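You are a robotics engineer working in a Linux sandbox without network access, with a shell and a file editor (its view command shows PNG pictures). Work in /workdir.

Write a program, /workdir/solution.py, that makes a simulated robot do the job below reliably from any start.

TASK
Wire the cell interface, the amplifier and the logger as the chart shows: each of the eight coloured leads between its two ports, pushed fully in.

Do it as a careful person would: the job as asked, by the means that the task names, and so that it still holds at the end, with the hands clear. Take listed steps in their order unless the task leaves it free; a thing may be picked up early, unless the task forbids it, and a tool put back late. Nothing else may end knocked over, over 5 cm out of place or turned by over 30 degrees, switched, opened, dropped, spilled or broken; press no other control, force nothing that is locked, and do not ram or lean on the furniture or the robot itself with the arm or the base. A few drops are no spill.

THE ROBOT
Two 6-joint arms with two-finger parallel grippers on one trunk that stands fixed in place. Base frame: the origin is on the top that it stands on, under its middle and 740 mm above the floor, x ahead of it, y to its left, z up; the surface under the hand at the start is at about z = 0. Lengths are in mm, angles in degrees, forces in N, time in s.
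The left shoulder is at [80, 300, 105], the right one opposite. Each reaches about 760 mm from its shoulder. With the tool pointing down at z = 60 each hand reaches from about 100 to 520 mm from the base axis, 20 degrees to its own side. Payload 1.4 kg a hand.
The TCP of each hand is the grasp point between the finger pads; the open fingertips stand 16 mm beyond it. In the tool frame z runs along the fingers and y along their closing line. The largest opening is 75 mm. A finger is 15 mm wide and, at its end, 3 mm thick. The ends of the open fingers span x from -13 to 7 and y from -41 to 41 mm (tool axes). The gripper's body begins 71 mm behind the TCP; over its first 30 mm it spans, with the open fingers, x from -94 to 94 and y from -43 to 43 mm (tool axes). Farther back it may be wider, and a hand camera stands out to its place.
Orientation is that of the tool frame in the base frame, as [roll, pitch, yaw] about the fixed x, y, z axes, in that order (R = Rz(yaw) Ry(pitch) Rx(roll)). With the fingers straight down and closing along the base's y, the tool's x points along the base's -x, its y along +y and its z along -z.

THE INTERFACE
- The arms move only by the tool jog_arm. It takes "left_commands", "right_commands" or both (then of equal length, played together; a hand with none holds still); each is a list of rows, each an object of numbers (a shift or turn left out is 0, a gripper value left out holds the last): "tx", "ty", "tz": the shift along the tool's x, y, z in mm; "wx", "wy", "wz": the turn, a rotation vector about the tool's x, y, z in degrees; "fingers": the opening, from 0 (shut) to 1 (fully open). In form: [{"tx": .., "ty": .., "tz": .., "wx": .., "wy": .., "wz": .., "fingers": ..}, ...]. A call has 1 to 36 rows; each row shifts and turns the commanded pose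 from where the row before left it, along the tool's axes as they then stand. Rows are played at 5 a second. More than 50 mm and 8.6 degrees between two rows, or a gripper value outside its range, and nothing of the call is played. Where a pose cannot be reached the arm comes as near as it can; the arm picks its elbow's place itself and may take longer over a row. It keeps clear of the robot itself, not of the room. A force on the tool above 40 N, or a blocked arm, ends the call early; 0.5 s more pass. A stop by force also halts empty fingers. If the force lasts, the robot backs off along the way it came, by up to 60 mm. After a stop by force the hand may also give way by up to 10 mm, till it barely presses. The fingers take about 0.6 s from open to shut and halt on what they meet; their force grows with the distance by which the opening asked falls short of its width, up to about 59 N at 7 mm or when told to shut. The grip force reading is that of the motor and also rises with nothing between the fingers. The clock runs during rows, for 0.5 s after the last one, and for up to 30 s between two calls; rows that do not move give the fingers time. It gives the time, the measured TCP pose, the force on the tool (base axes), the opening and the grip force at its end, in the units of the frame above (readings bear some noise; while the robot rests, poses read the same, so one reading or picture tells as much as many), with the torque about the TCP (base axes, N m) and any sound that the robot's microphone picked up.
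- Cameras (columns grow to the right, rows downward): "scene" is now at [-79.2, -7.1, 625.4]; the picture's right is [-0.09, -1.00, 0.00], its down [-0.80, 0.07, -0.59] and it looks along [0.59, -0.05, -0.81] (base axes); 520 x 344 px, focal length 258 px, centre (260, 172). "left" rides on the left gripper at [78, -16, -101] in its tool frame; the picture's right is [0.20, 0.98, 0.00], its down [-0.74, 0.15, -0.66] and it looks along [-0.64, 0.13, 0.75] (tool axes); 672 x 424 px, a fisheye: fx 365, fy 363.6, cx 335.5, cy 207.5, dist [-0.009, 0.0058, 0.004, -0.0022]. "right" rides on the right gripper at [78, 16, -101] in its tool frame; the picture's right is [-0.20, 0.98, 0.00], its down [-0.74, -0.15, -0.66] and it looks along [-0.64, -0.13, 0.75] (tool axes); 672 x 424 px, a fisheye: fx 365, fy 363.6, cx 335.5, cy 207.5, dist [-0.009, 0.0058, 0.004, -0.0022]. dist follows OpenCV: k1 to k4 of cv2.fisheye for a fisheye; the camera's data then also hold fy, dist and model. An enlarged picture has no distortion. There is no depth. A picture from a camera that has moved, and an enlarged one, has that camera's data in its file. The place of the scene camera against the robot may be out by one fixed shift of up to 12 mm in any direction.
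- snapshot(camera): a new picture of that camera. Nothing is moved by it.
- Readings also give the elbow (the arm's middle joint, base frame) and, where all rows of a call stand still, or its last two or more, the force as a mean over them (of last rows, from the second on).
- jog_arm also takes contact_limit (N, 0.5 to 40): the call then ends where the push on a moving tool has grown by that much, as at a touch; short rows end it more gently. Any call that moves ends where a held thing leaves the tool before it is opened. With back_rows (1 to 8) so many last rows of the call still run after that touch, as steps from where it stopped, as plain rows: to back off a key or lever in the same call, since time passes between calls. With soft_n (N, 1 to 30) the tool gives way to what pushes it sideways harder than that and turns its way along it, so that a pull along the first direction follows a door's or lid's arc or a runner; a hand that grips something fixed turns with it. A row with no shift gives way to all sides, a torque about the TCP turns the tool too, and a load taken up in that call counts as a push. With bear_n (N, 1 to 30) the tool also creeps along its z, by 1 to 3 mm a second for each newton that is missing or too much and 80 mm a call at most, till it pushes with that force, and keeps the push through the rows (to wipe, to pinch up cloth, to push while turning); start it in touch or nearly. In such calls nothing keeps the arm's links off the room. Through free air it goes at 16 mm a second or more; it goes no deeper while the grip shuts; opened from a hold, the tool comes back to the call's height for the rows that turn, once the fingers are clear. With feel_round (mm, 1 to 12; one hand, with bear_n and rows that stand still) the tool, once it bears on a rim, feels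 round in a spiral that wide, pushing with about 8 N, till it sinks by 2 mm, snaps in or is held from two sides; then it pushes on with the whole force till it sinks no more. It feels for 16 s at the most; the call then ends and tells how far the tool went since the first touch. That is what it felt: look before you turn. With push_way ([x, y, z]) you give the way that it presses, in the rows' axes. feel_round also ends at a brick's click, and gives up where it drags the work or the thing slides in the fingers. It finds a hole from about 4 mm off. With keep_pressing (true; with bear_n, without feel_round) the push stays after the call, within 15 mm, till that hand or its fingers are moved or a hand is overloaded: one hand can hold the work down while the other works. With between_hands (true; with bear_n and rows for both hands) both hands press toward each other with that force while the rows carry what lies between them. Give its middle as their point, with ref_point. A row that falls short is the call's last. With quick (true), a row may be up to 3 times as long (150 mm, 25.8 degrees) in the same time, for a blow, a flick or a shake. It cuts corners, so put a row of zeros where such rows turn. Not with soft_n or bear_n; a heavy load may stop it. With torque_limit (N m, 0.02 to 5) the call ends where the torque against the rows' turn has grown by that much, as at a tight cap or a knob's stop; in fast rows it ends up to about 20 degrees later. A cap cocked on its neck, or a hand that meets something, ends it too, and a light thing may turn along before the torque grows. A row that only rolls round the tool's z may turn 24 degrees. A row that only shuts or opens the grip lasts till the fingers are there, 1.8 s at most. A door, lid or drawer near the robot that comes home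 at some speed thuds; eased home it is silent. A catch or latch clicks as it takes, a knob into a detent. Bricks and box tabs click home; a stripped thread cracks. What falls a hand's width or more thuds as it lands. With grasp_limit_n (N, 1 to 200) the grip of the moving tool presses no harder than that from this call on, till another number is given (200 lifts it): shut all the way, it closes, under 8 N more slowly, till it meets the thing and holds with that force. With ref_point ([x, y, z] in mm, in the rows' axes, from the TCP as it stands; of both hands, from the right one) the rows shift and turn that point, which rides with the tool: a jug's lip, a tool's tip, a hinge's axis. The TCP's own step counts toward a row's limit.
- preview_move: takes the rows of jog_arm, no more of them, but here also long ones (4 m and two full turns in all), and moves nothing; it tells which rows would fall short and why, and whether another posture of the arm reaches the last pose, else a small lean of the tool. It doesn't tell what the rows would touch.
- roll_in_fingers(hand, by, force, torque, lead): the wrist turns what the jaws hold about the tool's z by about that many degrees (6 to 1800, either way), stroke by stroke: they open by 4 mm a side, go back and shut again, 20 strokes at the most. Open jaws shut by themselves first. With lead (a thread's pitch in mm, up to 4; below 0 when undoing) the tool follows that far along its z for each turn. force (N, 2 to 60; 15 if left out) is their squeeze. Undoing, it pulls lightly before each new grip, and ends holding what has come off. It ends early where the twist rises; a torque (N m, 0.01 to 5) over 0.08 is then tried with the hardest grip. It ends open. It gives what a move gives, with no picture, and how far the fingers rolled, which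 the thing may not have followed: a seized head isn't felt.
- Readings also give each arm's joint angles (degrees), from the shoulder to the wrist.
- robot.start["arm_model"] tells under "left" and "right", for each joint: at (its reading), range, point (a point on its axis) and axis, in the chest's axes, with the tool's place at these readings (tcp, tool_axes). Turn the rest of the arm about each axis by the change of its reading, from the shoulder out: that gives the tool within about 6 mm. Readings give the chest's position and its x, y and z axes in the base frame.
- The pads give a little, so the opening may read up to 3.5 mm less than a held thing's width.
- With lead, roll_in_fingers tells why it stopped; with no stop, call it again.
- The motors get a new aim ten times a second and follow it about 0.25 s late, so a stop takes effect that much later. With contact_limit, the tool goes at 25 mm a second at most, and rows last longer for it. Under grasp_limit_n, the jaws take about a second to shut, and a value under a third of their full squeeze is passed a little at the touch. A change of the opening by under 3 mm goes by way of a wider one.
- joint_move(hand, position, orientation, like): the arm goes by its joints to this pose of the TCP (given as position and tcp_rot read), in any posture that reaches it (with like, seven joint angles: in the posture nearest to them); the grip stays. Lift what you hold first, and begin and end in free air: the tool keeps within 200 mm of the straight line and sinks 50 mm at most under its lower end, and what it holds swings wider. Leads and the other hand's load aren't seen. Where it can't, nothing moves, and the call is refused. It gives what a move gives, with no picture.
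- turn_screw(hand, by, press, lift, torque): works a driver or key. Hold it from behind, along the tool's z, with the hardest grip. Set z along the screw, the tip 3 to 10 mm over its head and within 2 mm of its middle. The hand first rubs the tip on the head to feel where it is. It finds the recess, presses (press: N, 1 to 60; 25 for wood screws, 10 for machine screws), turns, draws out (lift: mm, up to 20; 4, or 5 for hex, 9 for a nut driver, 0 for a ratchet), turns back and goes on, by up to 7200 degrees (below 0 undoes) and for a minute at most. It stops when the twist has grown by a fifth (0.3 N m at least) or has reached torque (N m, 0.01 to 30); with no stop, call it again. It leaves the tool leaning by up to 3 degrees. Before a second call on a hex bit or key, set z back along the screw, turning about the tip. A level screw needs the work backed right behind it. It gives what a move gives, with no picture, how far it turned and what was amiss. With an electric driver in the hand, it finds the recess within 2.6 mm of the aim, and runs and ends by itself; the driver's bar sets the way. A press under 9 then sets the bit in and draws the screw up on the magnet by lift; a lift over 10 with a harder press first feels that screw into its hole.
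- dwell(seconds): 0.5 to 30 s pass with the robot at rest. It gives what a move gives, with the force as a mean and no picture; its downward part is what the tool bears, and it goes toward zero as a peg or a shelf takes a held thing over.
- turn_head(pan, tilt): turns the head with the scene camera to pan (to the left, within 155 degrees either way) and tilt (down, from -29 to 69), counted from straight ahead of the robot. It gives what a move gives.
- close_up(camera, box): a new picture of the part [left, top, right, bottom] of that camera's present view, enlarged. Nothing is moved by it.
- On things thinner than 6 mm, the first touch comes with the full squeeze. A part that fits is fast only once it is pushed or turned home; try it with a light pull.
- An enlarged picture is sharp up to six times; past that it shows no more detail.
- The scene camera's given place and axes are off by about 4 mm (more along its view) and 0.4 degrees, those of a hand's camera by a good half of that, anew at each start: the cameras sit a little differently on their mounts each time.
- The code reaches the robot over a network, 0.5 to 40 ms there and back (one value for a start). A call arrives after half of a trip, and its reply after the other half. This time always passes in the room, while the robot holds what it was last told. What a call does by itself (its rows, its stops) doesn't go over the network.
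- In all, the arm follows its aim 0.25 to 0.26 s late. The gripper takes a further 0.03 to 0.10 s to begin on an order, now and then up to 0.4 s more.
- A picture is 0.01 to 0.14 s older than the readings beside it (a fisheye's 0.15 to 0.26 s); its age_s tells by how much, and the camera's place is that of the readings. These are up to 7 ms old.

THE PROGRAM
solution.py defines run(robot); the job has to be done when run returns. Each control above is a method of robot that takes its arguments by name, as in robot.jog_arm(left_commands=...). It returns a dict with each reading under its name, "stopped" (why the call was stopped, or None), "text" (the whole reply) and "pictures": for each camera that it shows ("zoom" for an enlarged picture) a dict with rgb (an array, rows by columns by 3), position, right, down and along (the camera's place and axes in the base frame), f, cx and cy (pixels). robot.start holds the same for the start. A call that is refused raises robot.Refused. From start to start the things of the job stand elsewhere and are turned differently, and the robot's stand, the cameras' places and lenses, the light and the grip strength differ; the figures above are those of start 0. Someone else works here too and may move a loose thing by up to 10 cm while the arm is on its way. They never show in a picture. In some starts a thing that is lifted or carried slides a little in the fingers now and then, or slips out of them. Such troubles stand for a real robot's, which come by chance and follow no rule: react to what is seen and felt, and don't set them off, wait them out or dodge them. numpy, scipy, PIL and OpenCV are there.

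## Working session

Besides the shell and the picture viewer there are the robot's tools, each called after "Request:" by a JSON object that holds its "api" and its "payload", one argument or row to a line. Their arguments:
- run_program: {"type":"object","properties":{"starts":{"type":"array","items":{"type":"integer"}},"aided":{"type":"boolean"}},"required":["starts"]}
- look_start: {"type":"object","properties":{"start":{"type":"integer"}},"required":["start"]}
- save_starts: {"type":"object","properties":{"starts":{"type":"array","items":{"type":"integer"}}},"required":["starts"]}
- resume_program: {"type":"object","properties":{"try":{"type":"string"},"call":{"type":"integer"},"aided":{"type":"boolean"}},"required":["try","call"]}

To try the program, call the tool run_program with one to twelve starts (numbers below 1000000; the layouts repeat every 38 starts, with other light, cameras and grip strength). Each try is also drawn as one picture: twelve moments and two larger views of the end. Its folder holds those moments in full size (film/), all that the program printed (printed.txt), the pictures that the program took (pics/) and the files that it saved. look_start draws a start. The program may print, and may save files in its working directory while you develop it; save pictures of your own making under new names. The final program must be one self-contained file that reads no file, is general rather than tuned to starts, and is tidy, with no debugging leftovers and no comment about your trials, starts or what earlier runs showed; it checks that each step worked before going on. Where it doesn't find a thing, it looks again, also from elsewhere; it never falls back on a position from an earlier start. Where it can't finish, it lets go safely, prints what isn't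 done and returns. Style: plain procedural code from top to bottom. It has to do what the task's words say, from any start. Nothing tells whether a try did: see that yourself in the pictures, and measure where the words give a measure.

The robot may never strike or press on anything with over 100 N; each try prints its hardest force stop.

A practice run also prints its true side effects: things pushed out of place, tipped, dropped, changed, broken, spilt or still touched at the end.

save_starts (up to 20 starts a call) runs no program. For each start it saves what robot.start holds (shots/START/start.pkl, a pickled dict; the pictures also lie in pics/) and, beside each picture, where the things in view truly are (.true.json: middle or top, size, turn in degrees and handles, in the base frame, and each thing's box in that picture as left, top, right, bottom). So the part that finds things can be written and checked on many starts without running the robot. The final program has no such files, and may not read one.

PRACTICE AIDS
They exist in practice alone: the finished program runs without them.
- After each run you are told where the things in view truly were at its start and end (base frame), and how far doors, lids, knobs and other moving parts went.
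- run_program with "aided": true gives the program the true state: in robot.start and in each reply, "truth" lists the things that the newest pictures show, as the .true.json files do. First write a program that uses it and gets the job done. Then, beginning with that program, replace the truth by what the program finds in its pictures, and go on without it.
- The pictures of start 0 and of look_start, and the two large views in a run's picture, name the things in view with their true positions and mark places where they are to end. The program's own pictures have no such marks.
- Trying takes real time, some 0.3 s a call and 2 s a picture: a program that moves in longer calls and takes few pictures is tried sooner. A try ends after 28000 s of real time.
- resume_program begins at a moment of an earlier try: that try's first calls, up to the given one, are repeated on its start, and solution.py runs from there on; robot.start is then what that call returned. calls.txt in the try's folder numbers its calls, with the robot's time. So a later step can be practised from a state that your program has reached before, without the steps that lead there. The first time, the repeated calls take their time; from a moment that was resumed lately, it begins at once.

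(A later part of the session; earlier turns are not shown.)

```bash
cd /workdir && cat parts/p4_motion.py
```

```text
# ---------------------------------------------------------------- moving

def hand_balls(hand, opening, grip):
    """Balls (x, y, z, radius) that fill the hand and the plug that it holds, in the tool's frame."""
    finger = [(5, 14, 2), (-4, 14, 2), (4, 2, 3), (-15, 2, 3), (3, -12, 4), (-12, -12, 4), (-27, -12, 4),
              (-1, -34, 8), (-22, -34, 8), (-44, -34, 8), (-5, -56, 12), (-30, -56, 12), (-56, -56, 12), (-82, -62, 12)]
    balls = [(x, side * (opening / 2 + r), z, r) for x, z, r in finger for side in (1, -1)]
    balls += points_of(np.linspace(-88, 1, 5), np.linspace(-37, 37, 4), [-77, -95], [7]).tolist()
    balls += [(-44, 0, -125, 38), (-44, 0, -165, 42), (15, 0, -118, 10), (45, -8 * SIDE[hand], -112, 10),
              (78, -16 * SIDE[hand], -101, 18)]
    if grip is not None:
        balls += [(*apply(grip, [x, 0, 0]), r) for x, r in ((-15, 6), (-4, 9), (6, 9), (19, 3), (TIP - 2, 2))]
    return np.array(balls)


def obstacles(job):
    """All that an arm must keep off, as blocks: inverse poses, middles and half sizes.

    The last four are the parked left and right arm, and their bases.
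    """
    blocks = [(port_pose(job.belief, (box, 0)), box_span(box)) for box in range(3)]
    blocks += [(port_pose(job.belief, port), [[-48, -8, -12], [0, 8, 8]]) for port in job.seated]
    behind = port_pose(job.belief, (AMPLIFIER, 0))[0, 3] + BOX_DEPTH
    spans = [[[behind, -2000, 0], [2000, 2000, 2000]], [[-2000, -2000, 0], [2000, job.wall + 10, 2000]],
             [[-40, -40, 0], [40, 40, 2000]], [[-140, -90, 540], [40, 90, 2000]]]
    spans += [[[-130, 300 * side - 90, 420], [200, 300 * side + 90, 800]] for side in SIDE.values()]
    spans += [[[5, 300 * side - 50, 0], [118, 300 * side + 50, 145]] for side in SIDE.values()]
    blocks += [(np.eye(4), span) for span in spans]
    spans = np.array([span for _, span in blocks], float)
    return np.array([inverse(T) for T, _ in blocks]), spans.mean(1), (spans[:, 1] - spans[:, 0]) / 2


def room(blocks, hand, q, balls):
    """The least distance of the arm from the blocks, and the least height of its hand."""
    points, T = links(hand, q)
    upper = np.linspace(points[0], points[1], 5)[1:]
    centres = np.r_[upper, np.linspace(points[1], points[2], 6)[1:], points[3:], apply(T, balls[:, :3])]
    radii = np.r_[40, 40, 40, 50, np.full(6, 48), balls[:, 3]]
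    local = np.einsum('bij,nj->bni', blocks[0][:, :3, :3], centres) + blocks[0][:, None, :3, 3]
    beyond = abs(local - blocks[1][:, None]) - blocks[2][:, None]
    distances = np.linalg.norm(np.maximum(beyond, 0), axis=2) + np.minimum(beyond.max(2), 0) - radii
    distances[-2:, :len(upper)] = distances[-4 if hand == 'left' else -3] = np.inf
    return distances.min(), (centres[:, 2] - radii).min()


def workable(hand, q, spare=0):
    """Whether the joints are in range, the elbow is bent and the wrist is well off the axis of the base."""
    out = (links(hand, q)[0][3] - links(hand, q)[0][0]) @ turn(z=q[0])[:, 0] + 20
    return q[2] > 24 and out > 45 and np.all((q > JOINT_LOW + spare) & (q < JOINT_HIGH - spare))


def reach_joints(job, hand, T):
    """The joint angles for a true pose; None if the arm cannot work there."""
    q = joints_for(hand, T)
    return q if q[2] > 24 and workable(hand, q - joint_errors(job.belief, hand, q)) else None


def fits(job, blocks, hand, poses, balls, margin=3.0):
    for T in poses:
        q = reach_joints(job, hand, T)
        if q is None or room(blocks, hand, q, balls)[0] < margin:
            return False
    return True


def row_count(A, B, pace):
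    step = to_vector(inverse(A) @ B)
    return max(np.linalg.norm(step[:3]) / pace, np.linalg.norm(step[3:]) / 7.5)


def trailing(job, hand):
    return np.linalg.norm(read_pose(job.reply, hand)[:3, 3] - job.aim[hand][:3, 3])


def settle(job, hand, aim):
    """Commands a pose close by, exactly and whatever was commanded before."""
    angles = Rotation.from_matrix(aim[:3, :3]).as_euler('xyz', degrees=True)
    try:
        job.reply = job.robot.joint_move(hand=hand, position=aim[:3, 3].tolist(), orientation=angles.tolist(),
                                         like=list(job.reply[hand + '_joint angles']))
    except job.robot.Refused as refusal:
        raise Trouble(f'the {hand} arm cannot get there: {refusal}')
    job.aim[hand] = read_pose(job.reply, hand) if job.reply['stopped'] else aim
    if job.reply['stopped'] or trailing(job, hand) > 10:
        raise Trouble(f'the {hand} arm is held back')


def play(job, hand, aims, pace=45, opening=None, rest=1, free=True, **options):
    """Commands the poses one after the other, along straight lines of at most pace mm a row.

    free: nothing holds the tool, so that it has to arrive.
    """
    poses = [job.aim[hand]]
    for aim in aims:
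        last = poses[-1]
        count, step = int(row_count(last, aim, pace)) + 1, to_vector(inverse(last) @ aim)
        poses += [last @ from_vector(step * k / count) for k in range(1, count + 1)]
    poses += poses[-1:] * rest
    rows = [dict(zip(('tx', 'ty', 'tz', 'wx', 'wy', 'wz'), to_vector(inverse(A) @ B).tolist()))
            for A, B in zip(poses, poses[1:])]
    if opening is not None:
        rows[0]['fingers'] = opening / FULL_OPENING
    for first in range(0, len(rows), 36):
        job.reply = job.robot.jog_arm(**{hand + '_commands': rows[first:first + 36]}, **options)
        job.snapped |= 'snap' in str(job.reply.get('heard'))
        job.aim[hand] = read_pose(job.reply, hand) if job.reply['stopped'] else poses[:first + 37][-1]
        if job.reply['stopped'] and options:
            return
        if job.reply['stopped']:
            raise Trouble(f"the {hand} arm was stopped: {job.reply['stopped']}")
        if 'out of reach' in job.reply['text'] and trailing(job, hand) > 25:
            settle(job, hand, read_pose(job.reply, hand))
            raise Trouble(f'the {hand} arm fell short')
        if free and trailing(job, hand) > 6:
            settle(job, hand, job.aim[hand])


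def move(job, hand, goals, pace=10, **options):
    """A short move along straight lines through true poses."""
    play(job, hand, [reading_for(job.belief, hand, T) for T in goals], pace, **options)
    return where(job, hand)


def move_exactly(job, hand, T):
    settle(job, hand, reading_for(job.belief, hand, T))
    job.reply = job.robot.dwell(seconds=0.7)   # the pictures lag behind the readings


def set_fingers(job, hand, opening):
    play(job, hand, [], opening=opening, rest=3, free=False)
    return job.reply[hand + '_gripper_width']


def sweep(hand, stops, pace):
    """Joint angles from stop to stop, one set a row."""
    path = []
    for a, b in zip(stops, stops[1:]):
        probes = [forward(hand, q) for q in np.linspace(a, b, 6)]
        count = int(5.2 * max(row_count(A, B, pace) for A, B in zip(probes, probes[1:]))) + 1
        path += list(np.linspace(a, b, count + 1)[1:])
    return path


def detours(job, hand, start, goal):
    """Lists of stops between two postures, the plainest first."""
    yield []
    for lift in (30, 70, 120):
        raised = [reach_joints(job, hand, shifted(forward(hand, q), [-0.5 * lift, 0, lift])) for q in (start, goal)]
        raised = [q for q in raised if q is not None]
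        yield from [[q] for q in raised] + [raised]
    chance = np.random.default_rng(0)
    for spread in np.linspace(0.1, 1, 200):
        yield [start + (goal - start) * share + spread * (chance.uniform(0, 0.5) * (PARKED - start)
                                                          + chance.normal(0, 20, 6)) for share in (0.2, 0.8)]


def route(job, hand, start, goal, balls, pace, allowed=None):
    """Joint angles, one set a row, that lead clear of all things; None if there is no such way."""
    blocks = obstacles(job)
    least = np.min([(12, 60)] + [np.array(room(blocks, hand, q, balls)) - 1.5 for q in (start, goal)], axis=0)
    for stops in detours(job, hand, start, goal):
        if all(workable(hand, q, 4) for q in stops):
            path = sweep(hand, [start, *stops, goal], pace)
            if all(np.all(room(blocks, hand, q, balls) >= least) and (allowed is None or allowed(forward(hand, q)))
                   for q in path):
                return path
    return None


def travel(job, hand, goals, opening=None, anchor=None):
    """Takes the tool through true poses, clear of all things; a held plug stays within its lead of the anchor."""
    grip, poses = job.grip[hand], [where(job, hand), *goals]
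    balls = hand_balls(hand, max(job.reply[hand + '_gripper_width'], opening or 0), grip)
    stops = [joints_for(hand, T) for T in poses]

    def stretch(T):
        return 0 if anchor is None else np.linalg.norm(apply(T @ grip, BEND) - anchor)

    most, path = max(SPAN, *map(stretch, poses)) + 10, []
    for start, goal in zip(stops, stops[1:]):
        part = route(job, hand, start, goal, balls, 42 if grip is None else 26, lambda T: stretch(T) <= most)
        if part is None:
            raise Trouble(f'the {hand} arm finds no free way')
        path += part
    play(job, hand, [reading_for(job.belief, hand, forward(hand, q)) for q in path], 48, opening)


def park(job, hand):
    travel(job, hand, [forward(hand, PARKED)])
```

```bash
cd /workdir && cat parts/p5_handling.py
```

```text
# ---------------------------------------------------------------- handling a plug

def dip_of(plug):
    """How far a plug's pin points downward."""
    return -np.degrees(np.arcsin(plug[2, 0]))


def grasp_pose(plug, twist, lean, gap=3.2):
    """The tool on a plug, turned against it by twist, with the fingertips gap above the plug's underside."""
    heading = heading_of(plug) + twist
    T = tool_pose(plug[:3, 3], heading, lean - np.clip(dip_of(plug) * np.cos(np.radians(twist)), -3, 25))
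    corner = turn(z=heading) @ [0.2 * (lean - LEAN) - 1, 0, gap - HALF]
    return shifted(T, corner - T[:3, :3] @ [7, 0, 16])


def grip_after(plug, twist, T):
    """The pose of a plug in the tool's frame, once the fingers at T have shut on it and squared it."""
    return inverse(T) @ pose(turn(z=heading_of(plug) + wrapped(twist, 90)) @ turn(y=dip_of(plug)), plug[:3, 3])


def opening_for(twist):
    return 25 + 0.3 * abs(wrapped(twist, 90))


def hover(T):
    """The tool straight above T, high enough to pass over the leads that hang from the ports."""
    return shifted(T, [0, 0, max(0, 84 - T[2, 3])])


def at_depth(port, depth, rise=0.0):
    """The pose of a plug whose tip is so deep in the port with this pose."""
    return port @ pose(place=[depth - TIP, 0, rise])


def staged(port):
    return at_depth(port, -18, 12)


USUAL_GRIP = inverse(grasp_pose(np.eye(4), 0, LEAN))


def holds_plug(job, hand):
    return 11.3 < job.reply[hand + '_gripper_width'] < 14.6


def can_grasp(job, blocks, hand, plug, twist, lean, margin=4.0):
    T = grasp_pose(plug, twist, lean)
    return fits(job, blocks, hand, [T, hover(T)], hand_balls(hand, opening_for(twist), None), margin)


def look_down(job, hand, point, heading, distance, opening):
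    """Takes a picture of a point with the hand's camera, steeply from above and behind."""
    ahead = np.array([78, 0, -101]) + distance * np.array([-0.36, 0, 0.93])
    blocks, balls = obstacles(job), hand_balls(hand, opening, None)
    for swing, farther, lean in points_of([0, 15, -15, 35, -35, 70, -70], [0, 25], [18, 30, 42, 5]):
        T = tool_pose(point + [0, 0, farther], heading + swing, lean) @ pose(place=-ahead)
        if fits(job, blocks, hand, [T], balls, 8):
            travel(job, hand, [T], opening)
            return hand_view(job, hand, apply(inverse(where(job, hand)), point), 90)
    raise Trouble('the hand cannot get there to look')


def grasp(job, hand, plug, twist, lean, gap):
    """Comes down on a plug at this pose and shuts the fingers on it; twists more or less if room is short."""
    blocks = obstacles(job)
    twists = [twist + off for off in (0, 7, -7, 14, -14, 24, -24) if abs(wrapped(twist + off, 90)) < 30]
    twist = next((twist for twist in twists if can_grasp(job, blocks, hand, plug, twist, lean, 1.5)), None)
    if twist is None:
        raise Trouble('there is no room for the hand')
    T = grasp_pose(plug, twist, lean, gap)
    travel(job, hand, [hover(T)], opening_for(twist))
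    move(job, hand, [shifted(T, [0, 0, 22])], 16, rest=0)
    move_exactly(job, hand, shifted(T, [0, 0, 13]))
    for _ in range(2):
        if move(job, hand, [T], 5, free=False, contact_limit=18)[2, 3] < T[2, 3] + 2.2:
            break
    if where(job, hand)[2, 3] > T[2, 3] + 4.5:
        raise Trouble('something is under the fingers')
    T = where(job, hand)
    width = set_fingers(job, hand, 0)
    if not holds_plug(job, hand):
        raise Trouble(f'the fingers shut on {width} mm')
    job.grip[hand] = grip_after(plug, twist, T)


def pick(job, hand, plug, twist, lean, gap):
    picture = look_down(job, hand, plug.pose[:3, 3], heading_of(plug.pose) + twist, 170, opening_for(twist))
    grasp(job, hand, sight_lying_plug(job, picture, plug), twist, lean, gap)
    move(job, hand, [hover(where(job, hand))], 14, rest=0)
    if not holds_plug(job, hand):
        raise Trouble('the plug slipped out')


def arc_over(pivot, start, end, radius):
    """Points from above start to above end, at a radius from the pivot."""
    points = np.linspace(start, end, int(np.linalg.norm((end - start)[:2]) / 80) + 2)
    heights = pivot[2] + np.sqrt(np.maximum(radius ** 2 - np.square(points - pivot)[:, :2].sum(1), 0))
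    return np.c_[points[:, :2], np.maximum(heights, 90)]


def holding_pose(job, blocks, hand, point, heading):
    """A pose in which the hand holds the bend of its lead at a point, turned toward a heading; None if there is none."""
    grip, outward = job.grip[hand], np.degrees(np.arctan2(point[1] - 300 * SIDE[hand], point[0] - 60))
    for farther, share, lean in points_of([0, 40, 80], [1, 0.5, 0], [LEAN, 55, 68, 81, 100]):
        T = tool_pose((0, 0, 0), outward + share * np.clip(heading - outward, -45, 45), lean)
        T = shifted(T, point + farther * turn(z=outward)[:, 0] - apply(T @ grip, BEND))
        if workable(hand, joints_for(hand, T), 7) and fits(job, blocks, hand, [T], hand_balls(hand, 14, grip), 20):
            return T
    return None


def bring(job, hand, goal, pivot, landing=None):
    """Carries the held plug to above the pose goal, so high that its lead does not sweep the table.

    pivot: the lead's other end. With a landing, that end is lifted out from among the other leads too, and is
    laid down on top of them at that pose.
    """
    grip, blocks = job.grip[hand], obstacles(job)
    ends = where(job, hand), hover(goal @ inverse(grip))
    here, there = (apply(T @ grip, BEND) for T in ends)
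    if landing is None:
        points = arc_over(pivot, here, there, SPAN - 30)
    else:
        touch = apply(landing, [60, 0, -HALF])   # the plug tips over and is drawn back from where it touches down
        flight = arc_over(pivot, pivot, touch, 0) + [0, 0, SPAN + 50]
        points = np.r_[arc_over(pivot, here, pivot, SPAN + 10), flight, arc_over(touch, touch, there, SPAN + 73)]
    headings = np.linspace(*(np.degrees(np.arctan2(-T[0, 1], T[1, 1])) for T in ends), len(points))
    poses = [holding_pose(job, blocks, hand, point, heading) for point, heading in zip(points, headings)]
    travel(job, hand, [T for T in poses if T is not None] + [ends[1]], anchor=pivot if landing is None else None)
    if not holds_plug(job, hand):
        raise Trouble('the plug slipped out')


def lay_down(job, hand, spot):
    """Lowers the held plug onto the table at the pose spot."""
    T = shifted(spot, [0, 0, 2.5]) @ inverse(job.grip[hand])
    move(job, hand, [shifted(T, [0, 0, 16])], 14, rest=0, free=False)
    move(job, hand, [T], 5, free=False, contact_limit=18)
    set_fingers(job, hand, 28)
    job.grip[hand] = None


def carry(job, hand, plugs, pace):
    """Takes the held plug along straight lines through these poses."""
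    move(job, hand, [plug @ inverse(job.grip[hand]) for plug in plugs], pace)


def sight_both(job, hand, port, last, reach):
    """Looks at the held plug and its port, last seen at last: the port's pose, and the pin's tip in its frame."""
    if not holds_plug(job, hand):
        raise Trouble('the plug slipped out')
    picture = hand_view(job, hand, USUAL_GRIP[:3, 3], 120)
    job.grip[hand] = sight_held_plug(job, picture, job.grip[hand])
    plug = picture['tool'] @ job.grip[hand]
    expected = pose(port_pose(job.belief, port)[:3, :3], last[:3, 3])
    seen = sight_port(job, picture, port, expected, reach, [plug])[0]
    return seen, apply(inverse(seen) @ plug, [TIP, 0, 0])


def press(job, hand, seen, depth, force, pace=6):
    """Takes the pin to a depth, with the soft joints wound up to give this force.

    A hard push slants downward, which keeps the box from sliding.
    """
    grip = job.grip[hand]
    q = joints_for(hand, reading_for(job.belief, hand, at_depth(seen, depth) @ inverse(grip)))
    push = seen[:3, :3] @ [force, 0, -0.8 * max(force - 3, 0)]
    torques = jacobian(hand, q, apply(grip, [TIP - 5, 0, 0])).T @ push
    play(job, hand, [forward(hand, q + np.degrees(torques / STIFFNESS))], pace, free=False)


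def pull_out(job, hand, port, seen):
    """Draws the pin straight back; tells whether it came clear of the port."""
    press(job, hand, seen, -10, -2, 4)
    return sight_both(job, hand, port, seen, 6)[1][0] < -2


def line_up(job, hand, port, seen):
    """Sets the pin right before the hole; returns the port's pose as seen from there."""
    for tolerance in (1.2, 1.6, 2.2, 3.5):
        move_exactly(job, hand, at_depth(seen, -4) @ inverse(job.grip[hand]))
        seen, tip = sight_both(job, hand, port, seen, 5)
        if np.hypot(*tip[1:]) < tolerance:
            return seen
    raise Trouble('the pin cannot be lined up')


def enter(job, hand, port):
    """Puts the pin of the held plug into the hole; returns the port's pose as seen from there."""
    seen, tip = sight_both(job, hand, port, port_pose(job.belief, port), 9)
    if not fits(job, obstacles(job), hand, [at_depth(seen, FULL_DEPTH) @ inverse(job.grip[hand])],
                hand_balls(hand, 14, None), -2.0):
        raise Trouble('the plug sits badly in the fingers')
    for attempt in range(5):
        if job.snapped or tip[0] > 3.5 and np.hypot(*tip[1:]) < 3 or attempt and not pull_out(job, hand, port, seen):
            return seen @ pose(place=[0, tip[1], tip[2]])
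        if attempt == 4:
            raise Trouble('the pin does not find the hole')
        seen = line_up(job, hand, port, seen)
        if attempt % 2:
            way = (inverse(where(job, hand)) @ seen)[:3, 0]
            play(job, hand, [], rest=2, free=False, bear_n=8, feel_round=4, push_way=way.tolist())
            settle(job, hand, read_pose(job.reply, hand))
        else:
            press(job, hand, seen, 8, 3, 4)
        seen, tip = sight_both(job, hand, port, seen, 6)


def push_home(job, hand, seen):
    """Pushes the plug on, no harder than it takes, and eases off again; tells whether it snapped home."""
    for force in (7, 10, 13, 16, 19, 22):
        press(job, hand, seen, 11, force)
        if job.snapped or apply(inverse(seen) @ where(job, hand) @ job.grip[hand], [TIP, 0, 0])[0] > FULL_DEPTH + 6:
            break
    if job.snapped:
        press(job, hand, seen, FULL_DEPTH, force)
    press(job, hand, seen, FULL_DEPTH if job.snapped else 11, 0, 12)
    return job.snapped


def shake_off(job, hand, port):
    """Dips the pin and draws it back, so that a lead that has got onto it drops off."""
    near = staged(port_pose(job.belief, port))
    ways = [[near, near @ pose(turn(y=dip), [-back, 0, 25]), near @ pose(place=[-back, 0, 45]),
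             near @ pose(place=[0, 0, 45]), near] for dip, back in ((35, 40), (20, 25), (0, 10))]
    for way in ways:
        if fits(job, obstacles(job), hand, [T @ inverse(job.grip[hand]) for T in way], hand_balls(hand, 14, None), 0):
            return carry(job, hand, way, 12)


def back_away(job, hand, port):
    set_fingers(job, hand, 24)
    job.grip[hand] = None
    move(job, hand, [shifted(where(job, hand), port_pose(job.belief, port)[:3, :3] @ [-14, 0, 36])], 12, rest=0)


def inspect(job, hand, port):
    """Looks at a port from above: the pose of the plug in it, and how deep it sits; None and 0 if it is empty."""
    expected, best = port_pose(job.belief, port), (0.3, None, 0)
    for swing in (0, 25 * SIDE[hand], -25 * SIDE[hand]):
        picture = look_down(job, hand, seat_pose(job, port)[:3, 3], heading_of(expected) + swing, 200, 30)
        seen, information, share = sight_port(job, picture, port, expected, 12, [seat_pose(job, port)])
        if share > 0.7:
            job.lessons.append((picture, port, seen, information))
        poses = [at_depth(seen, FULL_DEPTH) @ pose(turn(x=roll)) for roll in steps(42, 7)]
        shifts = points_of(np.arange(-11, 2, 0.5), steps(0.5, 0.5), [0]) @ seen[:3, :3].T
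        score, T = fit_plug(job, picture, None, poses, shifts, (2, 0.3, 0.15, 4, 1.5, 1.5))
        depth = apply(inverse(seen) @ T, [TIP, 0, 0])[0]
        if score > 0.3 and depth > HOME_DEPTH:
            return T, depth
        best = max(best, (score, T, depth), key=lambda find: find[0])
    return best[1:]


def seat(job, hand, colour, port):
    """Plugs in the plug that is held before its port, and lets go of it."""
    for _ in range(3):
        job.snapped = False
        seen = enter(job, hand, port)
        doubt_box(job, port[0])   # the push may shift it
        if push_home(job, hand, seen) or not pull_out(job, hand, port, seen):
            job.seated[port] = colour
            return back_away(job, hand, port)
        shake_off(job, hand, port)
    raise Trouble('the plug does not go in')


def make_sure(job, hand, port):
    """Looks whether a plug is fully in, and takes hold of it and pushes again if it is not."""
    job.checked.discard(port)
    for _ in range(3):
        plug, depth = inspect(job, hand, port)
        if depth > HOME_DEPTH:
            return job.checked.add(port)
        colour = job.seated.pop(port)
        if plug is None:
            raise Trouble('the plug is not in its port')
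        try:
            grasp(job, hand, plug, 0, LEAN, 3.2)
        finally:
            if job.grip[hand] is None:
                job.seated[port] = colour
        seat(job, hand, colour, port)
    raise Trouble('the plug does not stay fully in')
```

```bash
cd /workdir && cat parts/p6_plan.py
```

```text
# ---------------------------------------------------------------- choosing the next step

PLUGGING_GRASPS = [(twist, LEAN) for twist in (0, 12, -12, 24, -24)]
ANY_GRASPS = [(twist + back, lean) for twist in (0, 14, -14, 28, -28) for lean in (LEAN, 22, 4) for back in (0, 180)]


def hands_for(job, blocks, port):
    T = port_pose(job.belief, port)
    poses = [plug @ inverse(USUAL_GRIP) for plug in (staged(T), at_depth(T, FULL_DEPTH + 12))]
    return [hand for hand in SIDE if all(reach_joints(job, hand, T) is not None for T in poses)
            and fits(job, blocks, hand, poses[:1], hand_balls(hand, 24, None))]


def from_panels(job, points):
    """How far points lie in front of the rack."""
    beyond = [abs(apply(inverse(port_pose(job.belief, (box, 0))), points) - box_span(box).mean(0))
              - np.diff(box_span(box), axis=0) / 2 for box in range(3)]
    return np.linalg.norm(np.maximum(beyond, 0)[..., :2], axis=-1).min(0)


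def unfinished(job):
    return [colour for colour, ports in CHART.items() if any(port not in job.seated for port in ports)]


def anchor_of(job, colour):
    """The bend of a lead behind its plug that is already in; None if neither is."""
    return next((apply(seat_pose(job, port), BEND) for port in CHART[colour] if port in job.seated), None)


def other_leads(job, table, colour):
    """A map of what is in the way. Leads that hang from a port count far more: one that is caught drags its box."""
    others = {name: lead for name, lead in table.leads.items() if name != colour}
    hanging = sum(lead * (name in job.seated.values()) for name, lead in others.items())
    eye, spots = table.view['pose'][:3, 3], TABLE - TABLE[0, 0]
    beneath = [sample(hanging, (spots + (TABLE - eye) * (z - HALF) / (eye[2] - z))[..., 1::-1]) for z in range(3, 44, 5)]
    return sum(others.values()) + 4 * np.max(beneath, 0)


def best_grasp(job, blocks, others, hand, plug, grasps):
    """The cost, twist and lean of the best grasp: clear of other leads, and unlike those that failed here.

    None if the hand has no room.
    """
    failed = [step.grasp for step in job.failed
              if step.hand == hand and np.linalg.norm(step.plug.pose[:3, 3] - plug[:3, 3]) < 20]
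    pin, costs = apply(plug, points_of(np.arange(14, 33, 2), steps(3, 3), [0])), []
    for twist, lean in grasps:
        fingers = apply(plug @ pose(turn(z=twist)), points_of(steps(12, 2), steps(18, 3), [0]))
        likeness = sum(0.25 + np.exp(-np.hypot(wrapped(twist - t), lean - l) / 25) for t, l in failed)
        costs.append((700 * on_table(others, np.r_[pin, fingers]).mean() + 160 * likeness
                      + 2 * abs(wrapped(twist, 90)) + 0.1 * abs(twist) + 0.3 * (LEAN - lean), twist, lean))
    return next((grasp for grasp in sorted(costs) if can_grasp(job, blocks, hand, plug, *grasp[1:])), None)


def places_round(pivot):
    """The poses in which the far plug of a lead lies at ease, when the lead comes from a port at the pivot."""
    return [level_pose([*pivot[:2], HALF], side * way) @ pose(turn(z=-35 * side), [distance, 0, 0])
            for side, way, distance in points_of([1, -1], np.arange(84, 141, 7), [225, 255, 285])]


def unease(job, others, places):
    """What it costs for a plug to lie at each of the places: other leads, the rack, the robot and the table's ends."""
    middles = np.array([place[:3, 3] for place in places])
    return (600 * on_table(cv2.GaussianBlur(others, (0, 0), 22), middles)
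            + 3 * np.maximum(0, 110 - from_panels(job, middles)) + 1.5 * np.maximum(0, 190 - middles[:, 0])
            + 2 * np.maximum(0, abs(middles[:, 1] - job.wall - 600) - 440))


def best_place(job, blocks, costs, places, takers, allowed):
    """The cost and the pose of the cheapest allowed place at which one of the takers can take a plug for plugging."""
    costs = costs + job.chance.uniform(0, 5, len(places))
    for index in costs.argsort():
        doubts = [places[index] @ pose(turn(z=off), [ahead, 0.8 * off, 0]) for off, ahead in ((-30, 0), (30, 0), (0, 30))]
        if allowed(places[index]) and any(all(any(can_grasp(job, blocks, taker, T, *grasp) for grasp in PLUGGING_GRASPS)
                                              for T in doubts) for taker in takers):
            return costs[index], places[index]
    return np.inf, None


def can_lay(job, blocks, hand, grip, spot):
    T = spot @ inverse(grip)
    return fits(job, blocks, hand, [T, hover(T)], hand_balls(hand, 28, None), 10)


def can_land(job, hand, landing):
    """Whether a hand can let the far end of a lead down at this pose."""
    x, y, _ = apply(landing, [60, 0, 0])
    return (150 < np.hypot(x - 60, y - 300 * SIDE[hand]) < 580 and x > 140 and abs(y - job.wall - 600) < 540
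            and from_panels(job, [landing[:3, 3]])[0] > 60)


def plugging_steps(job, blocks, others, plug, hands):
    """The ways to take a plug straight to one of its ports. hands: those that reach each empty port."""
    ports = [port for port in CHART[plug.colour] if port in hands]
    for port in ports:
        for hand in hands[port]:
            grasp, cost, landing = best_grasp(job, blocks, others, hand, plug.pose, PLUGGING_GRASPS), 0, None
            if grasp and len(ports) == 2:
                places = places_round(apply(seat_pose(job, port), BEND))
                cost, landing = best_place(job, blocks, unease(job, others, places), places,
                                           hands[ports[1 - ports.index(port)]], lambda T: can_land(job, hand, T))
            if grasp:
                yield SimpleNamespace(cost=grasp[0] + cost, grasp=grasp[1:], hand=hand, port=port, landing=landing,
                                      goal=staged(port_pose(job.belief, port)))


def moving_steps(job, blocks, others, plug, takers):
    """The ways to take a plug up only to lay it, or the lead's other end, where one of the takers can plug it in."""
    anchor, other_end = anchor_of(job, plug.colour), pose(turn(z=180), [-SPAN - 50, 0, 0])
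    if anchor is None:
        places = [level_pose([x, y, HALF], side * heading) for x, y, side, heading
                  in points_of([190, 230, 270], steps(400, 50), [1, -1], [90, 75])]
        costs = unease(job, others, places) + 0.5 * unease(job, others, [T @ other_end for T in places])
    else:
        places = places_round(anchor)
        costs = unease(job, others, places)
    for hand in SIDE:
        grasp = best_grasp(job, blocks, others, hand, plug.pose, ANY_GRASPS)
        if grasp is None:
            continue
        grip = grip_after(plug.pose, grasp[1], grasp_pose(plug.pose, *grasp[1:]))
        for held_end in (np.eye(4), other_end) if anchor is None else (np.eye(4),):
            cost, place = best_place(job, blocks, costs, places, takers, lambda T: (
                (anchor is not None or can_land(job, hand, T @ held_end @ other_end))
                and can_lay(job, blocks, hand, grip, T @ held_end)))
            if place is not None:
                yield SimpleNamespace(cost=200 + grasp[0] + cost, grasp=grasp[1:], hand=hand, port=None,
                                      goal=place @ held_end,
                                      landing=place @ held_end @ other_end if anchor is None else None)


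def far_end_of(job, table, plug, plugs):
    """About where the bend at the other end of a plug's lead is. plugs: all that were found of that lead."""
    if anchor_of(job, plug.colour) is not None:
        return anchor_of(job, plug.colour)
    if len(plugs) == 2 and plugs[1].score > 1.55:
        return apply(plugs[plugs[0] is plug].pose, BEND)
    ways = np.r_[TABLE[table.leads[plug.colour] > 0], [apply(plug.pose, BEND)]] - plug.pose[:3, 3]
    distances = np.linalg.norm(ways, axis=1)
    farthest = np.argmax(distances * (distances < SPAN + 110))
    return plug.pose[:3, 3] + ways[farthest] * max(0.88, 220 / distances[farthest])


def choose_step(job, table):
    """A begun lead comes first, then those nearest to the rack, where the finished ones will hang."""
    blocks, turns, best = obstacles(job), {}, SimpleNamespace(cost=np.inf)
    hands = {port: hands_for(job, blocks, port) for ports in CHART.values() for port in ports if port not in job.seated}
    for colour in unfinished(job):
        ahead = np.average(TABLE[..., 0], weights=table.leads[colour] + 1e-9)
        turns[colour] = (4000 - 5 * ahead if anchor_of(job, colour) is None else 0) + 150 * job.failures[colour]
    for colour in sorted(turns, key=turns.get):
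        plugs = find_plugs(job, table, colour) if turns[colour] < best.cost else []
        others, takers = other_leads(job, table, colour), {hand for port in CHART[colour] for hand in hands.get(port, ())}
        for ways, least, choices in ((plugging_steps, 0, hands), (moving_steps, 200, takers)):
            for plug in plugs:
                for step in ways(job, blocks, others, plug, choices) if turns[colour] + least < best.cost else ():
                    step.cost += (turns[colour] + 800 * max(0, 1.65 - plug.score)
                                  + job.chance.uniform(0, 1 + 60 * job.failures[colour]))
                    if step.cost < best.cost:
                        best = SimpleNamespace(**vars(step), plug=plug, others=others, takers=takers,
                                               pivot=far_end_of(job, table, plug, plugs))
    return best if best.cost < np.inf else None


# ---------------------------------------------------------------- the job

def get_ready(job):
    """Lifts both arms out of the head's view, and finds the cameras' mounts, the wall and the boxes."""
    for hand in SIDE:
        raised = tool_pose(job.aim[hand][:3, 3] + [-20, 0, 65], 0, 20)
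        path = sweep(hand, [joints_for(hand, job.aim[hand]), joints_for(hand, raised), RAISED], 42)
        play(job, hand, [forward(hand, q) for q in path], 48, FULL_OPENING)
        measure_mount(job, hand)
        play(job, hand, [forward(hand, q) for q in sweep(hand, [RAISED, PARKED], 42)], 48)
    for pan, tilt in ((0, 60), (0, 48), (15, 55), (-15, 55)):
        job.robot.turn_head(pan=pan, tilt=tilt)
        view = table_view(job)
        boxes = find_boxes(view)
        if boxes:
            break
    else:
        raise Trouble('the three boxes were not found')
    for box, T in boxes.items():
        place_box(job, box, T)
    for box, T in boxes.items():
        seen, information, _ = fit_edges(view, T, disc_outline(range(PORTS[box])), (4, 3, 2, 2), (15, 15, 15, 1, 1, 5))
        learn(job, view, (box, 0), seen, information)
    job.wall = find_wall(view)


def calibrate(job, hand, sights):
    """Looks at ports from several postures, the first from afar, to learn how the arm is off its readings."""
    first = True
    for port, heading, lean, distance in sights:
        ahead = np.array([78, 0, -101]) + distance * np.array([-0.39, 0, 0.92])
        T = tool_pose(port_pose(job.belief, port)[:3, 3], heading, lean) @ pose(place=-ahead)
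        if not fits(job, obstacles(job), hand, [T], hand_balls(hand, 0, None), 25):
            continue
        try:
            travel(job, hand, [T], 0)
            picture = hand_view(job, hand, ahead, 200 if first else 160)
            seen = sight_port(job, picture, port, port_pose(job.belief, port), 39 if first else 10, least=0.7)
            learn(job, picture, port, *seen[:2])
            first = False
        except Trouble as trouble:
            print(f'calibrating the {hand} arm: {trouble}')
    park(job, hand)
    if first:
        raise Trouble(f'the {hand} hand does not see the panels')


def withdraw(job, hand):
    """Opens the fingers, lifts the hand clear and parks it."""
    if job.reply[hand + '_gripper_width'] < 20:
        set_fingers(job, hand, 24)
    job.grip[hand] = None
    for lift in (0, 20, 40, 60):
        try:
            T = where(job, hand)
            if lift or T[2, 3] < 80:
                move(job, hand, [shifted(hover(T), [-lift / 2, 0, lift])], 14, rest=0, free=False)
            park(job, hand)
            break
        except Trouble as trouble:
            print(f'parking the {hand} arm: {trouble}')
    else:
        raise Trouble(f'the {hand} arm cannot be parked')
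    while job.lessons:
        learn(job, *job.lessons.pop())


def put_back(job, step, pivot):
    """Lays the held plug at a free place, or else on the table close by."""
    hand, blocks, places = step.hand, obstacles(job), places_round(pivot)
    spot = best_place(job, blocks, unease(job, step.others, places), places, step.takers,
                      lambda T: can_lay(job, blocks, hand, job.grip[hand], T))[1]
    if spot is not None:
        with suppress(Trouble):
            bring(job, hand, spot, pivot)
            return lay_down(job, hand, spot)
    held = where(job, hand) @ job.grip[hand]
    for back, share in points_of([0, 30, 60, 100, 150], [1, 0.5, 0]):
        spot = level_pose([held[0, 3] - back, held[1, 3], HALF], share * heading_of(held))
        if can_lay(job, blocks, hand, job.grip[hand], spot) and from_panels(job, [spot[:3, 3]])[0] > 70:
            with suppress(Trouble):
                travel(job, hand, [hover(spot @ inverse(job.grip[hand]))])
                return lay_down(job, hand, spot)


def do_step(job, step):
    colour, hand, pivot = step.plug.colour, step.hand, step.pivot
    try:
        pick(job, hand, step.plug, *step.grasp, job.chance.uniform(2, 5.5) if job.failures[colour] else 3.2)
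        bring(job, hand, step.goal, pivot, step.landing)
        pivot = pivot if step.landing is None else apply(step.landing, BEND)
        if step.port is None:
            lay_down(job, hand, step.goal)
            job.failures[colour] += 0.3
        else:
            carry(job, hand, [step.goal], 12)
            seat(job, hand, colour, step.port)
            make_sure(job, hand, step.port)
            job.failures[colour] = 0
    except Trouble as trouble:
        print(f'{colour} lead: {trouble}')
        job.failures[colour] += 1
        job.failed.append(step)
        if job.grip[hand] is not None and holds_plug(job, hand):
            put_back(job, step, pivot)
    withdraw(job, hand)


def check_ports(job):
    """Looks at every port once more, and mends what has come loose."""
    blocks = obstacles(job)
    hands = {port: min(hands_for(job, blocks, port) or SIDE, key=lambda hand: -SIDE[hand] * seat_pose(job, port)[1, 3])
             for port in job.seated}
    for hand in SIDE:
        for port in sorted(port for port in hands if hands[port] == hand):
            try:
                make_sure(job, hand, port)
            except Trouble as trouble:
                print(f'checking port {port}: {trouble}')
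                withdraw(job, hand)
        withdraw(job, hand)


def wire(job):
    """Does one step after the other till all leads are in, or till no step is left or too many have failed."""
    for _ in range(60):
        table = survey(job)
        if not unfinished(job):
            check_ports(job)
            if not unfinished(job):
                return
            continue
        step = choose_step(job, table)
        if step is None or len(job.failed) > 24:
            return
        do_step(job, step)


def run(robot):
    start = robot.start
    job = SimpleNamespace(robot=robot, reply=start, aim={hand: read_pose(start, hand) for hand in SIDE},
                          belief=np.zeros(len(FIRST_DOUBT)), doubt=np.diag(np.square(FIRST_DOUBT)), lessons=[],
                          wall=None, seated={}, checked=set(), missed=[], snapped=False, grip=dict.fromkeys(SIDE),
                          failed=[], failures=Counter(), chance=np.random.default_rng(1))
    job.given_mount = {hand: inverse(job.aim[hand]) @ given_pose(start['pictures'][hand]) for hand in SIDE}
    job.mount = dict(job.given_mount)
    try:
        get_ready(job)
        calibrate(job, 'left', [((INTERFACE, 3), -10, 42, 290), ((INTERFACE, 2), 0, 35, 270), ((INTERFACE, 0), 35, 42, 190),
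                                ((AMPLIFIER, 1), -40, 30, 190), ((AMPLIFIER, 3), 0, 45, 190)])
        calibrate(job, 'right', [((AMPLIFIER, 4), 15, 42, 290), ((LOGGER, 0), 0, 35, 250), ((LOGGER, 0), -30, 42, 190),
                                 ((AMPLIFIER, 6), 40, 30, 190), ((AMPLIFIER, 3), 0, 45, 190)])
        wire(job)
    except (Trouble, robot.Refused) as trouble:
        print('stopped:', trouble)
    undone = [colour for colour, ports in CHART.items() if not job.checked.issuperset(ports)]
    print('not done, or not seen to be fully in: ' + ', '.join(undone) if undone else 'all eight leads are fully in')
```

```bash
cd /workdir && cat dev/debug.py && cat dev/build.sh dev/clog.sh dev/sub.py && ls runs | tail -30 && ls dev
```

```text
# ======== development only ========
import pickle, time, traceback, os, sys
np.set_printoptions(precision=1, suppress=True, linewidth=220)
_LOG = open('log.txt', 'w'); _N = [0]; _JOB = [None]; _CALLS = [0]; _STEP=[0]; _LAST=[None]
def _log(*a):
    job = _JOB[0]
    print('[%d t%.0f]' % (_CALLS[0], job.reply['t'] if job else 0), *a, file=_LOG, flush=True)
def _save(tag, im):
    _N[0] += 1
    cv2.imwrite('d%04d_s%02d_%s.jpg' % (_N[0], _STEP[0], tag), np.ascontiguousarray(im[..., ::-1]), [1, 88])
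def _dots(im, picture, P, col):
    for u in pixels(picture, P).clip(-999, 9999): cv2.circle(im, (int(round(u[0] * 4)), int(round(u[1] * 4))), 4, col, -1, shift=2)
def _wrap(name):
    def deco(f):
        g = globals()[name]
        globals()[name] = lambda *a, **k: f(g, *a, **k)
    return deco
_print = print
def print(*a, **k):
    _print(*a, **k)
    if 'file' not in k: _log('>>>', *a)
@_wrap('fit_edges')
def _(g, picture, start, outline, *a, **k):
    r = g(picture, start, outline, *a, **k); _LAST[0] = r[2]; _OUT[0] = apply(r[0], outline[0])
    return r
_OUT = [None]; _PICS = []
def _mark(P, v): _PICS[-1].setdefault('fits', []).append((P, v))
def _plug(picture, T): return apply(T, plug_outline(eye_of(picture, T), 0.6)[0])
@_wrap('fit_plug')
def _(g, job, picture, *a):
    r = g(job, picture, *a)
    if r[0] > picture.get('score', 0): picture['score'] = r[0]; picture['plug'] = r[1]
    return r
def _flush():
    while _PICS:
        p = _PICS.pop(0); im = (p['rgb'] * min(3, 110 / np.median(p['rgb']))).clip(0, 255).astype(np.uint8)
        if 'plug' in p: p.setdefault('fits', []).append((_plug(p, p['plug']), p['score']))
        for P, share in p.get('fits', []): _dots(im, p, P[::2], (0, 255, 0))
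        cv2.putText(im, '%d %s %s' % (p['call'], p['by'], ' '.join('%.2f' % s for _, s in p.get('fits', []))), (5, 660), 0, 1.1, (255, 255, 0), 2)
        _save(p['by'], im)
        pickle.dump({k: v for k, v in p.items() if k not in ('rgb', 'fits')}, open('d%04d.pkl' % _N[0], 'wb'))
@_wrap('hand_view')
def _(g, job, hand, point, half):
    _flush(); p = g(job, hand, point, half); by = sys._getframe(2).f_code.co_name
    p['by'] = sys._getframe(3).f_code.co_name if by == 'look_down' else by; p['call'] = _CALLS[0]; _PICS.append(p)
    return p
def _keep(name, args):
    _PICS[-1].setdefault('args', []).append((name, args, {k: v for k, v in vars(_JOB[0]).items() if k in ('belief', 'mount', 'wall')} | {'seated': dict(_JOB[0].seated), 'reply': {k: v for k, v in _JOB[0].reply.items() if 'width' in k}}))
@_wrap('sight_port')
def _(g, job, picture, port, expected, reach, plugs=(), least=0.4):
    _keep('sight_port', (port, expected, reach, plugs))
    r = g(job, picture, port, expected, reach, plugs, least); _mark(apply(r[0], disc_outline(np.arange(PORTS[port[0]]) - port[1])[0]), r[2]); _LAST[0] = picture['pshare'] = r[2]
    if reach > 6: _log('  port', port, 'off', to_vector(inverse(port_pose(job.belief, port)) @ r[0]), 'share %.2f' % r[2])
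    return r
@_wrap('sight_lying_plug')
def _(g, job, picture, plug):
    _keep('sight_lying_plug', (plug,))
    try: return g(job, picture, plug)
    finally: _log('  lying off', to_vector(inverse(plug.pose) @ picture['plug']), 'score %.2f' % picture['score'])
@_wrap('sight_held_plug')
def _(g, job, picture, grip):
    _keep('sight_held_plug', (grip,))
    T = g(job, picture, grip); _HELD[0] = _LAST[0]; _mark(_OUT[0], _LAST[0])
    return T
_HELD = [0]
@_wrap('sight_both')
def _(g, job, hand, port, last, reach):
    grip = job.grip[hand]; r = g(job, hand, port, last, reach)
    _log('  tip', r[1], 'rot', to_vector(inverse(r[0]) @ where(job, hand) @ job.grip[hand])[3:], 'slip', to_vector(inverse(grip) @ job.grip[hand])[[0, 1, 2, 4]], 'sh %.2f %.2f' % (_HELD[0], _LAST[0]))
    return r
@_wrap('press')
def _(g, job, hand, seen, depth, force, pace=6):
    g(job, hand, seen, depth, force, pace); y = job.reply; r = 'snap' in str(y.get('heard'))
    v = inverse(seen) @ where(job, hand) @ job.grip[hand]
    _log('  PRESS', depth, force, 'SNAP' if r else '', 'read', apply(v, [TIP, 0, 0]), to_vector(v)[3:], 'F', np.array(y[hand + '_ft_force']) @ seen[:3, :3])
    return r
_MAX = [99]
@_wrap('do_step')
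def _(g, *a):
    g(*a); _MAX[0] -= 1
    if not _MAX[0]: survey(a[0]); raise Trouble('enough')
@_wrap('inspect')
def _(g, job, hand, port):
    r = g(job, hand, port); _log('  seated', port, 'depth %.2f' % r[1], 'score %.2f' % _PICS[-1].get('score', 0))
    return r
@_wrap('grasp')
def _(g, job, hand, plug, twist, lean, gap):
    try: g(job, hand, plug, twist, lean, gap)
    finally: _log('  shut', job.reply[hand + '_gripper_width'], 'off', to_vector(inverse(grasp_pose(plug, twist, lean, gap)) @ where(job, hand))[:3], 'z %.1f' % plug[2, 3])
@_wrap('learn')
def _(g, job, picture, *a):
    _JOB[0] = job; g(job, picture, *a)
@_wrap('measure_mount')
def _(g, job, hand):
    _JOB[0] = job; g(job, hand); _log('mount', hand, job.mount[hand][:3, 3] - job.given_mount[hand][:3, 3])
@_wrap('calibrate')
def _(g, job, hand, *a):
    g(job, hand, *a); _log('belief', hand, job.belief[ARM_AT[hand]:][:18], 'scene', job.belief[36:42], 'boxes', job.belief[42:], 'wall', job.wall)
@_wrap('table_view')
def _(g, job):
    _flush(); _STEP[0] += 1; call = _CALLS[0]; v = g(job)
    im = sample(v['rgb'], pixels(v, TABLE))[::-1, ::-1]
    _save('top', (im * min(3, 110 / np.median(im))).clip(0, 255).astype(np.uint8))
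    cv2.imwrite('view%02d.jpg' % _STEP[0], v['rgb'][..., ::-1], [1, 97])
    pickle.dump(dict(view={k: x for k, x in v.items() if k != 'rgb'}, job={k: x for k, x in vars(job).items() if k not in ('robot', 'reply', 'lessons', 'failed')}, call=call, step=_STEP[0]), open('view%02d.pkl' % _STEP[0], 'wb'))
    return v
_FOUND = []
@_wrap('find_plugs')
def _(g, *a):
    r = g(*a); _FOUND.extend(r); return r
@_wrap('choose_step')
def _(g, job, table):
    _FOUND.clear(); t = time.process_time(); s = g(job, table)
    _log('== step', _STEP[0], 'seated', len(job.seated), 'plugs', ' '.join('%s(%.0f,%.0f,%.0f|%.2f)' % (p.colour[:3], *p.pose[:2, 3], heading_of(p.pose), p.score) for p in _FOUND))
    if s: _log('   -> s%d' % _STEP[0], s.plug.colour, s.plug.pose[:2, 3].round(), round(heading_of(s.plug.pose)), s.hand, 'grasp', *s.grasp, 'cost %.0f' % s.cost, 'port %s' % (s.port,) if s.port else 'MOVE to %s %.0f' % (s.goal[:2, 3], heading_of(s.goal)), 'land %.0f %.0f %.0f' % (*s.landing[:2, 3], heading_of(s.landing)) if s.landing is not None else '', 'cpu %.1f' % (time.process_time() - t))
    return s
@_wrap('settle')
def _(g, job, hand, aim):
    before = trailing(job, hand); by = sys._getframe(1).f_code.co_name
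    g(job, hand, aim)
    if by == 'play' or trailing(job, hand) > 1.5: _log('  settle', by, '%.1f -> %.1f' % (before, trailing(job, hand)))
class _Robot:
    def __init__(self, robot): self.r = robot
    def __getattr__(self, name):
        f = getattr(self.r, name)
        if name in ('start', 'Refused'): return f
        def call(**k):
            _CALLS[0] += 1; r = f(**k)
            if r.get('heard') and 'snap' != str(r['heard']): _log('HEARD', r['heard'])
            if name == 'jog_arm' and ('short' in r['text'] or 'reach' in r['text']): _log('TEXT', [l for l in r['text'].split('\n') if 'short' in l or 'reach' in l])
            if name == 'jog_arm' and _FLY[0]:
                cv2.imwrite('fly%04d_s%02d.jpg' % (_CALLS[0], _STEP[0]), self.r.snapshot(camera='scene')['pictures']['scene']['rgb'][..., ::-1]); _CALLS[0] += 1
            if 'feel_round' in k: _log('FEEL', str(r['stopped'])[:90])
            if name == 'jog_arm' and r['stopped'] and 'feel_round' not in k: _log('STOP', r['stopped'][:110])
            return r
        return call
@_wrap('run')
def _(g, robot):
    t = time.time()
    try: g(_Robot(robot))
    except Exception: _log(traceback.format_exc()); raise
    finally:
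        _flush(); _log('end; real %.0f s, cpu %.0f s' % (time.time() - t, time.process_time()), 'boxes', _JOB[0].belief[42:])
@_wrap('place_box')
def _(g, job, box, T):
    if job.wall is not None: _log('BOX MOVED', box, to_vector(inverse(port_pose(job.belief, (box, 0))) @ T))
    g(job, box, T)
_FLY = [False]
@_wrap('bring')
def _(g, job, hand, goal, pivot, landing=None):
    _FLY[0] = landing is not None; _log('  bring pivot', pivot)
    try: g(job, hand, goal, pivot, landing)
    finally: _FLY[0] = False
#!/bin/bash
cd /workdir
if [ "$1" = final ]; then cat parts/p*.py > solution.py; else cat parts/p*.py dev/debug.py $1 > solution.py; fi
python -c "import ast;ast.parse(open('solution.py').read())" && wc -l solution.py
#!/bin/bash
for r in "$@"; do echo "## $r"; grep -E -- '-> s|>>>|STOP|HEARD|TEXT|seated \(|BOX|end;' runs/$r/log.txt | sed -e 's/score.*//' -e 's/ boxes.*//' -e 's/    -> / /' -e 's/\.0 / /g' | cut -c1-150 | awk '/seated \(/{printf " =>%s", $NF; next}{printf "\n%s", $0}'; echo; done
def sub(f,a,b):
    f='/workdir/parts/'+{'1':'p1_geometry','2':'p2_edges','3':'p3_belief','4':'p4_motion','5':'p5_handling','6':'p6_plan'}[str(f)]+'.py' if len(str(f))==1 else f
    s=open(f).read(); assert s.count(a)==1,(f,s.count(a),a); open(f,'w').write(s.replace(a,b))

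def between(f,a,b,new):
    import glob
    f=glob.glob('/workdir/parts/p%s_*.py'%f)[0]; s=open(f).read(); i=s.index(a); j=s.index(b,i) if b else len(s); open(f,'w').write(s[:i]+new+s[j:])
017_start6
018_start0
018_start10
018_start12
018_start15
018_start36
018_start6
019_start0
020_start0
020_start10
020_start12
020_start15
020_start19
020_start3
020_start36
020_start6
021_start0
021_start10
022_start0
022_start11
022_start13
022_start19
022_start3
022_start36
022_start4
022_start5
022_start6
022_start7
022_start8
022_start9
b1.py
b2.py
build.sh
clog.sh
data.py
debug.py
dry.py
e1.py
e2.py
e3.py
e4.py
e5.py
e6.py
e7.py
e8.py
exp_common.py
fit0.py
fly.py
h1.py
h2.py
h3.py
h4.py
h5.py
k1.py
k2.py
kin.py
land.py
m1.py
m2.py
mkresume.py
mtops.py
pushes.py
r1.py
sheet.py
showlog.py
sub.py
t_cal.py
t_dim.py
t_pitch.py
t_plug.py
t_pol.py
t_rack.py
t_rad.py
tops.py
util.py
v.py
v2.py
vis0.py
w1.py
w2.py
w3.py
w4.py
w5.py
```

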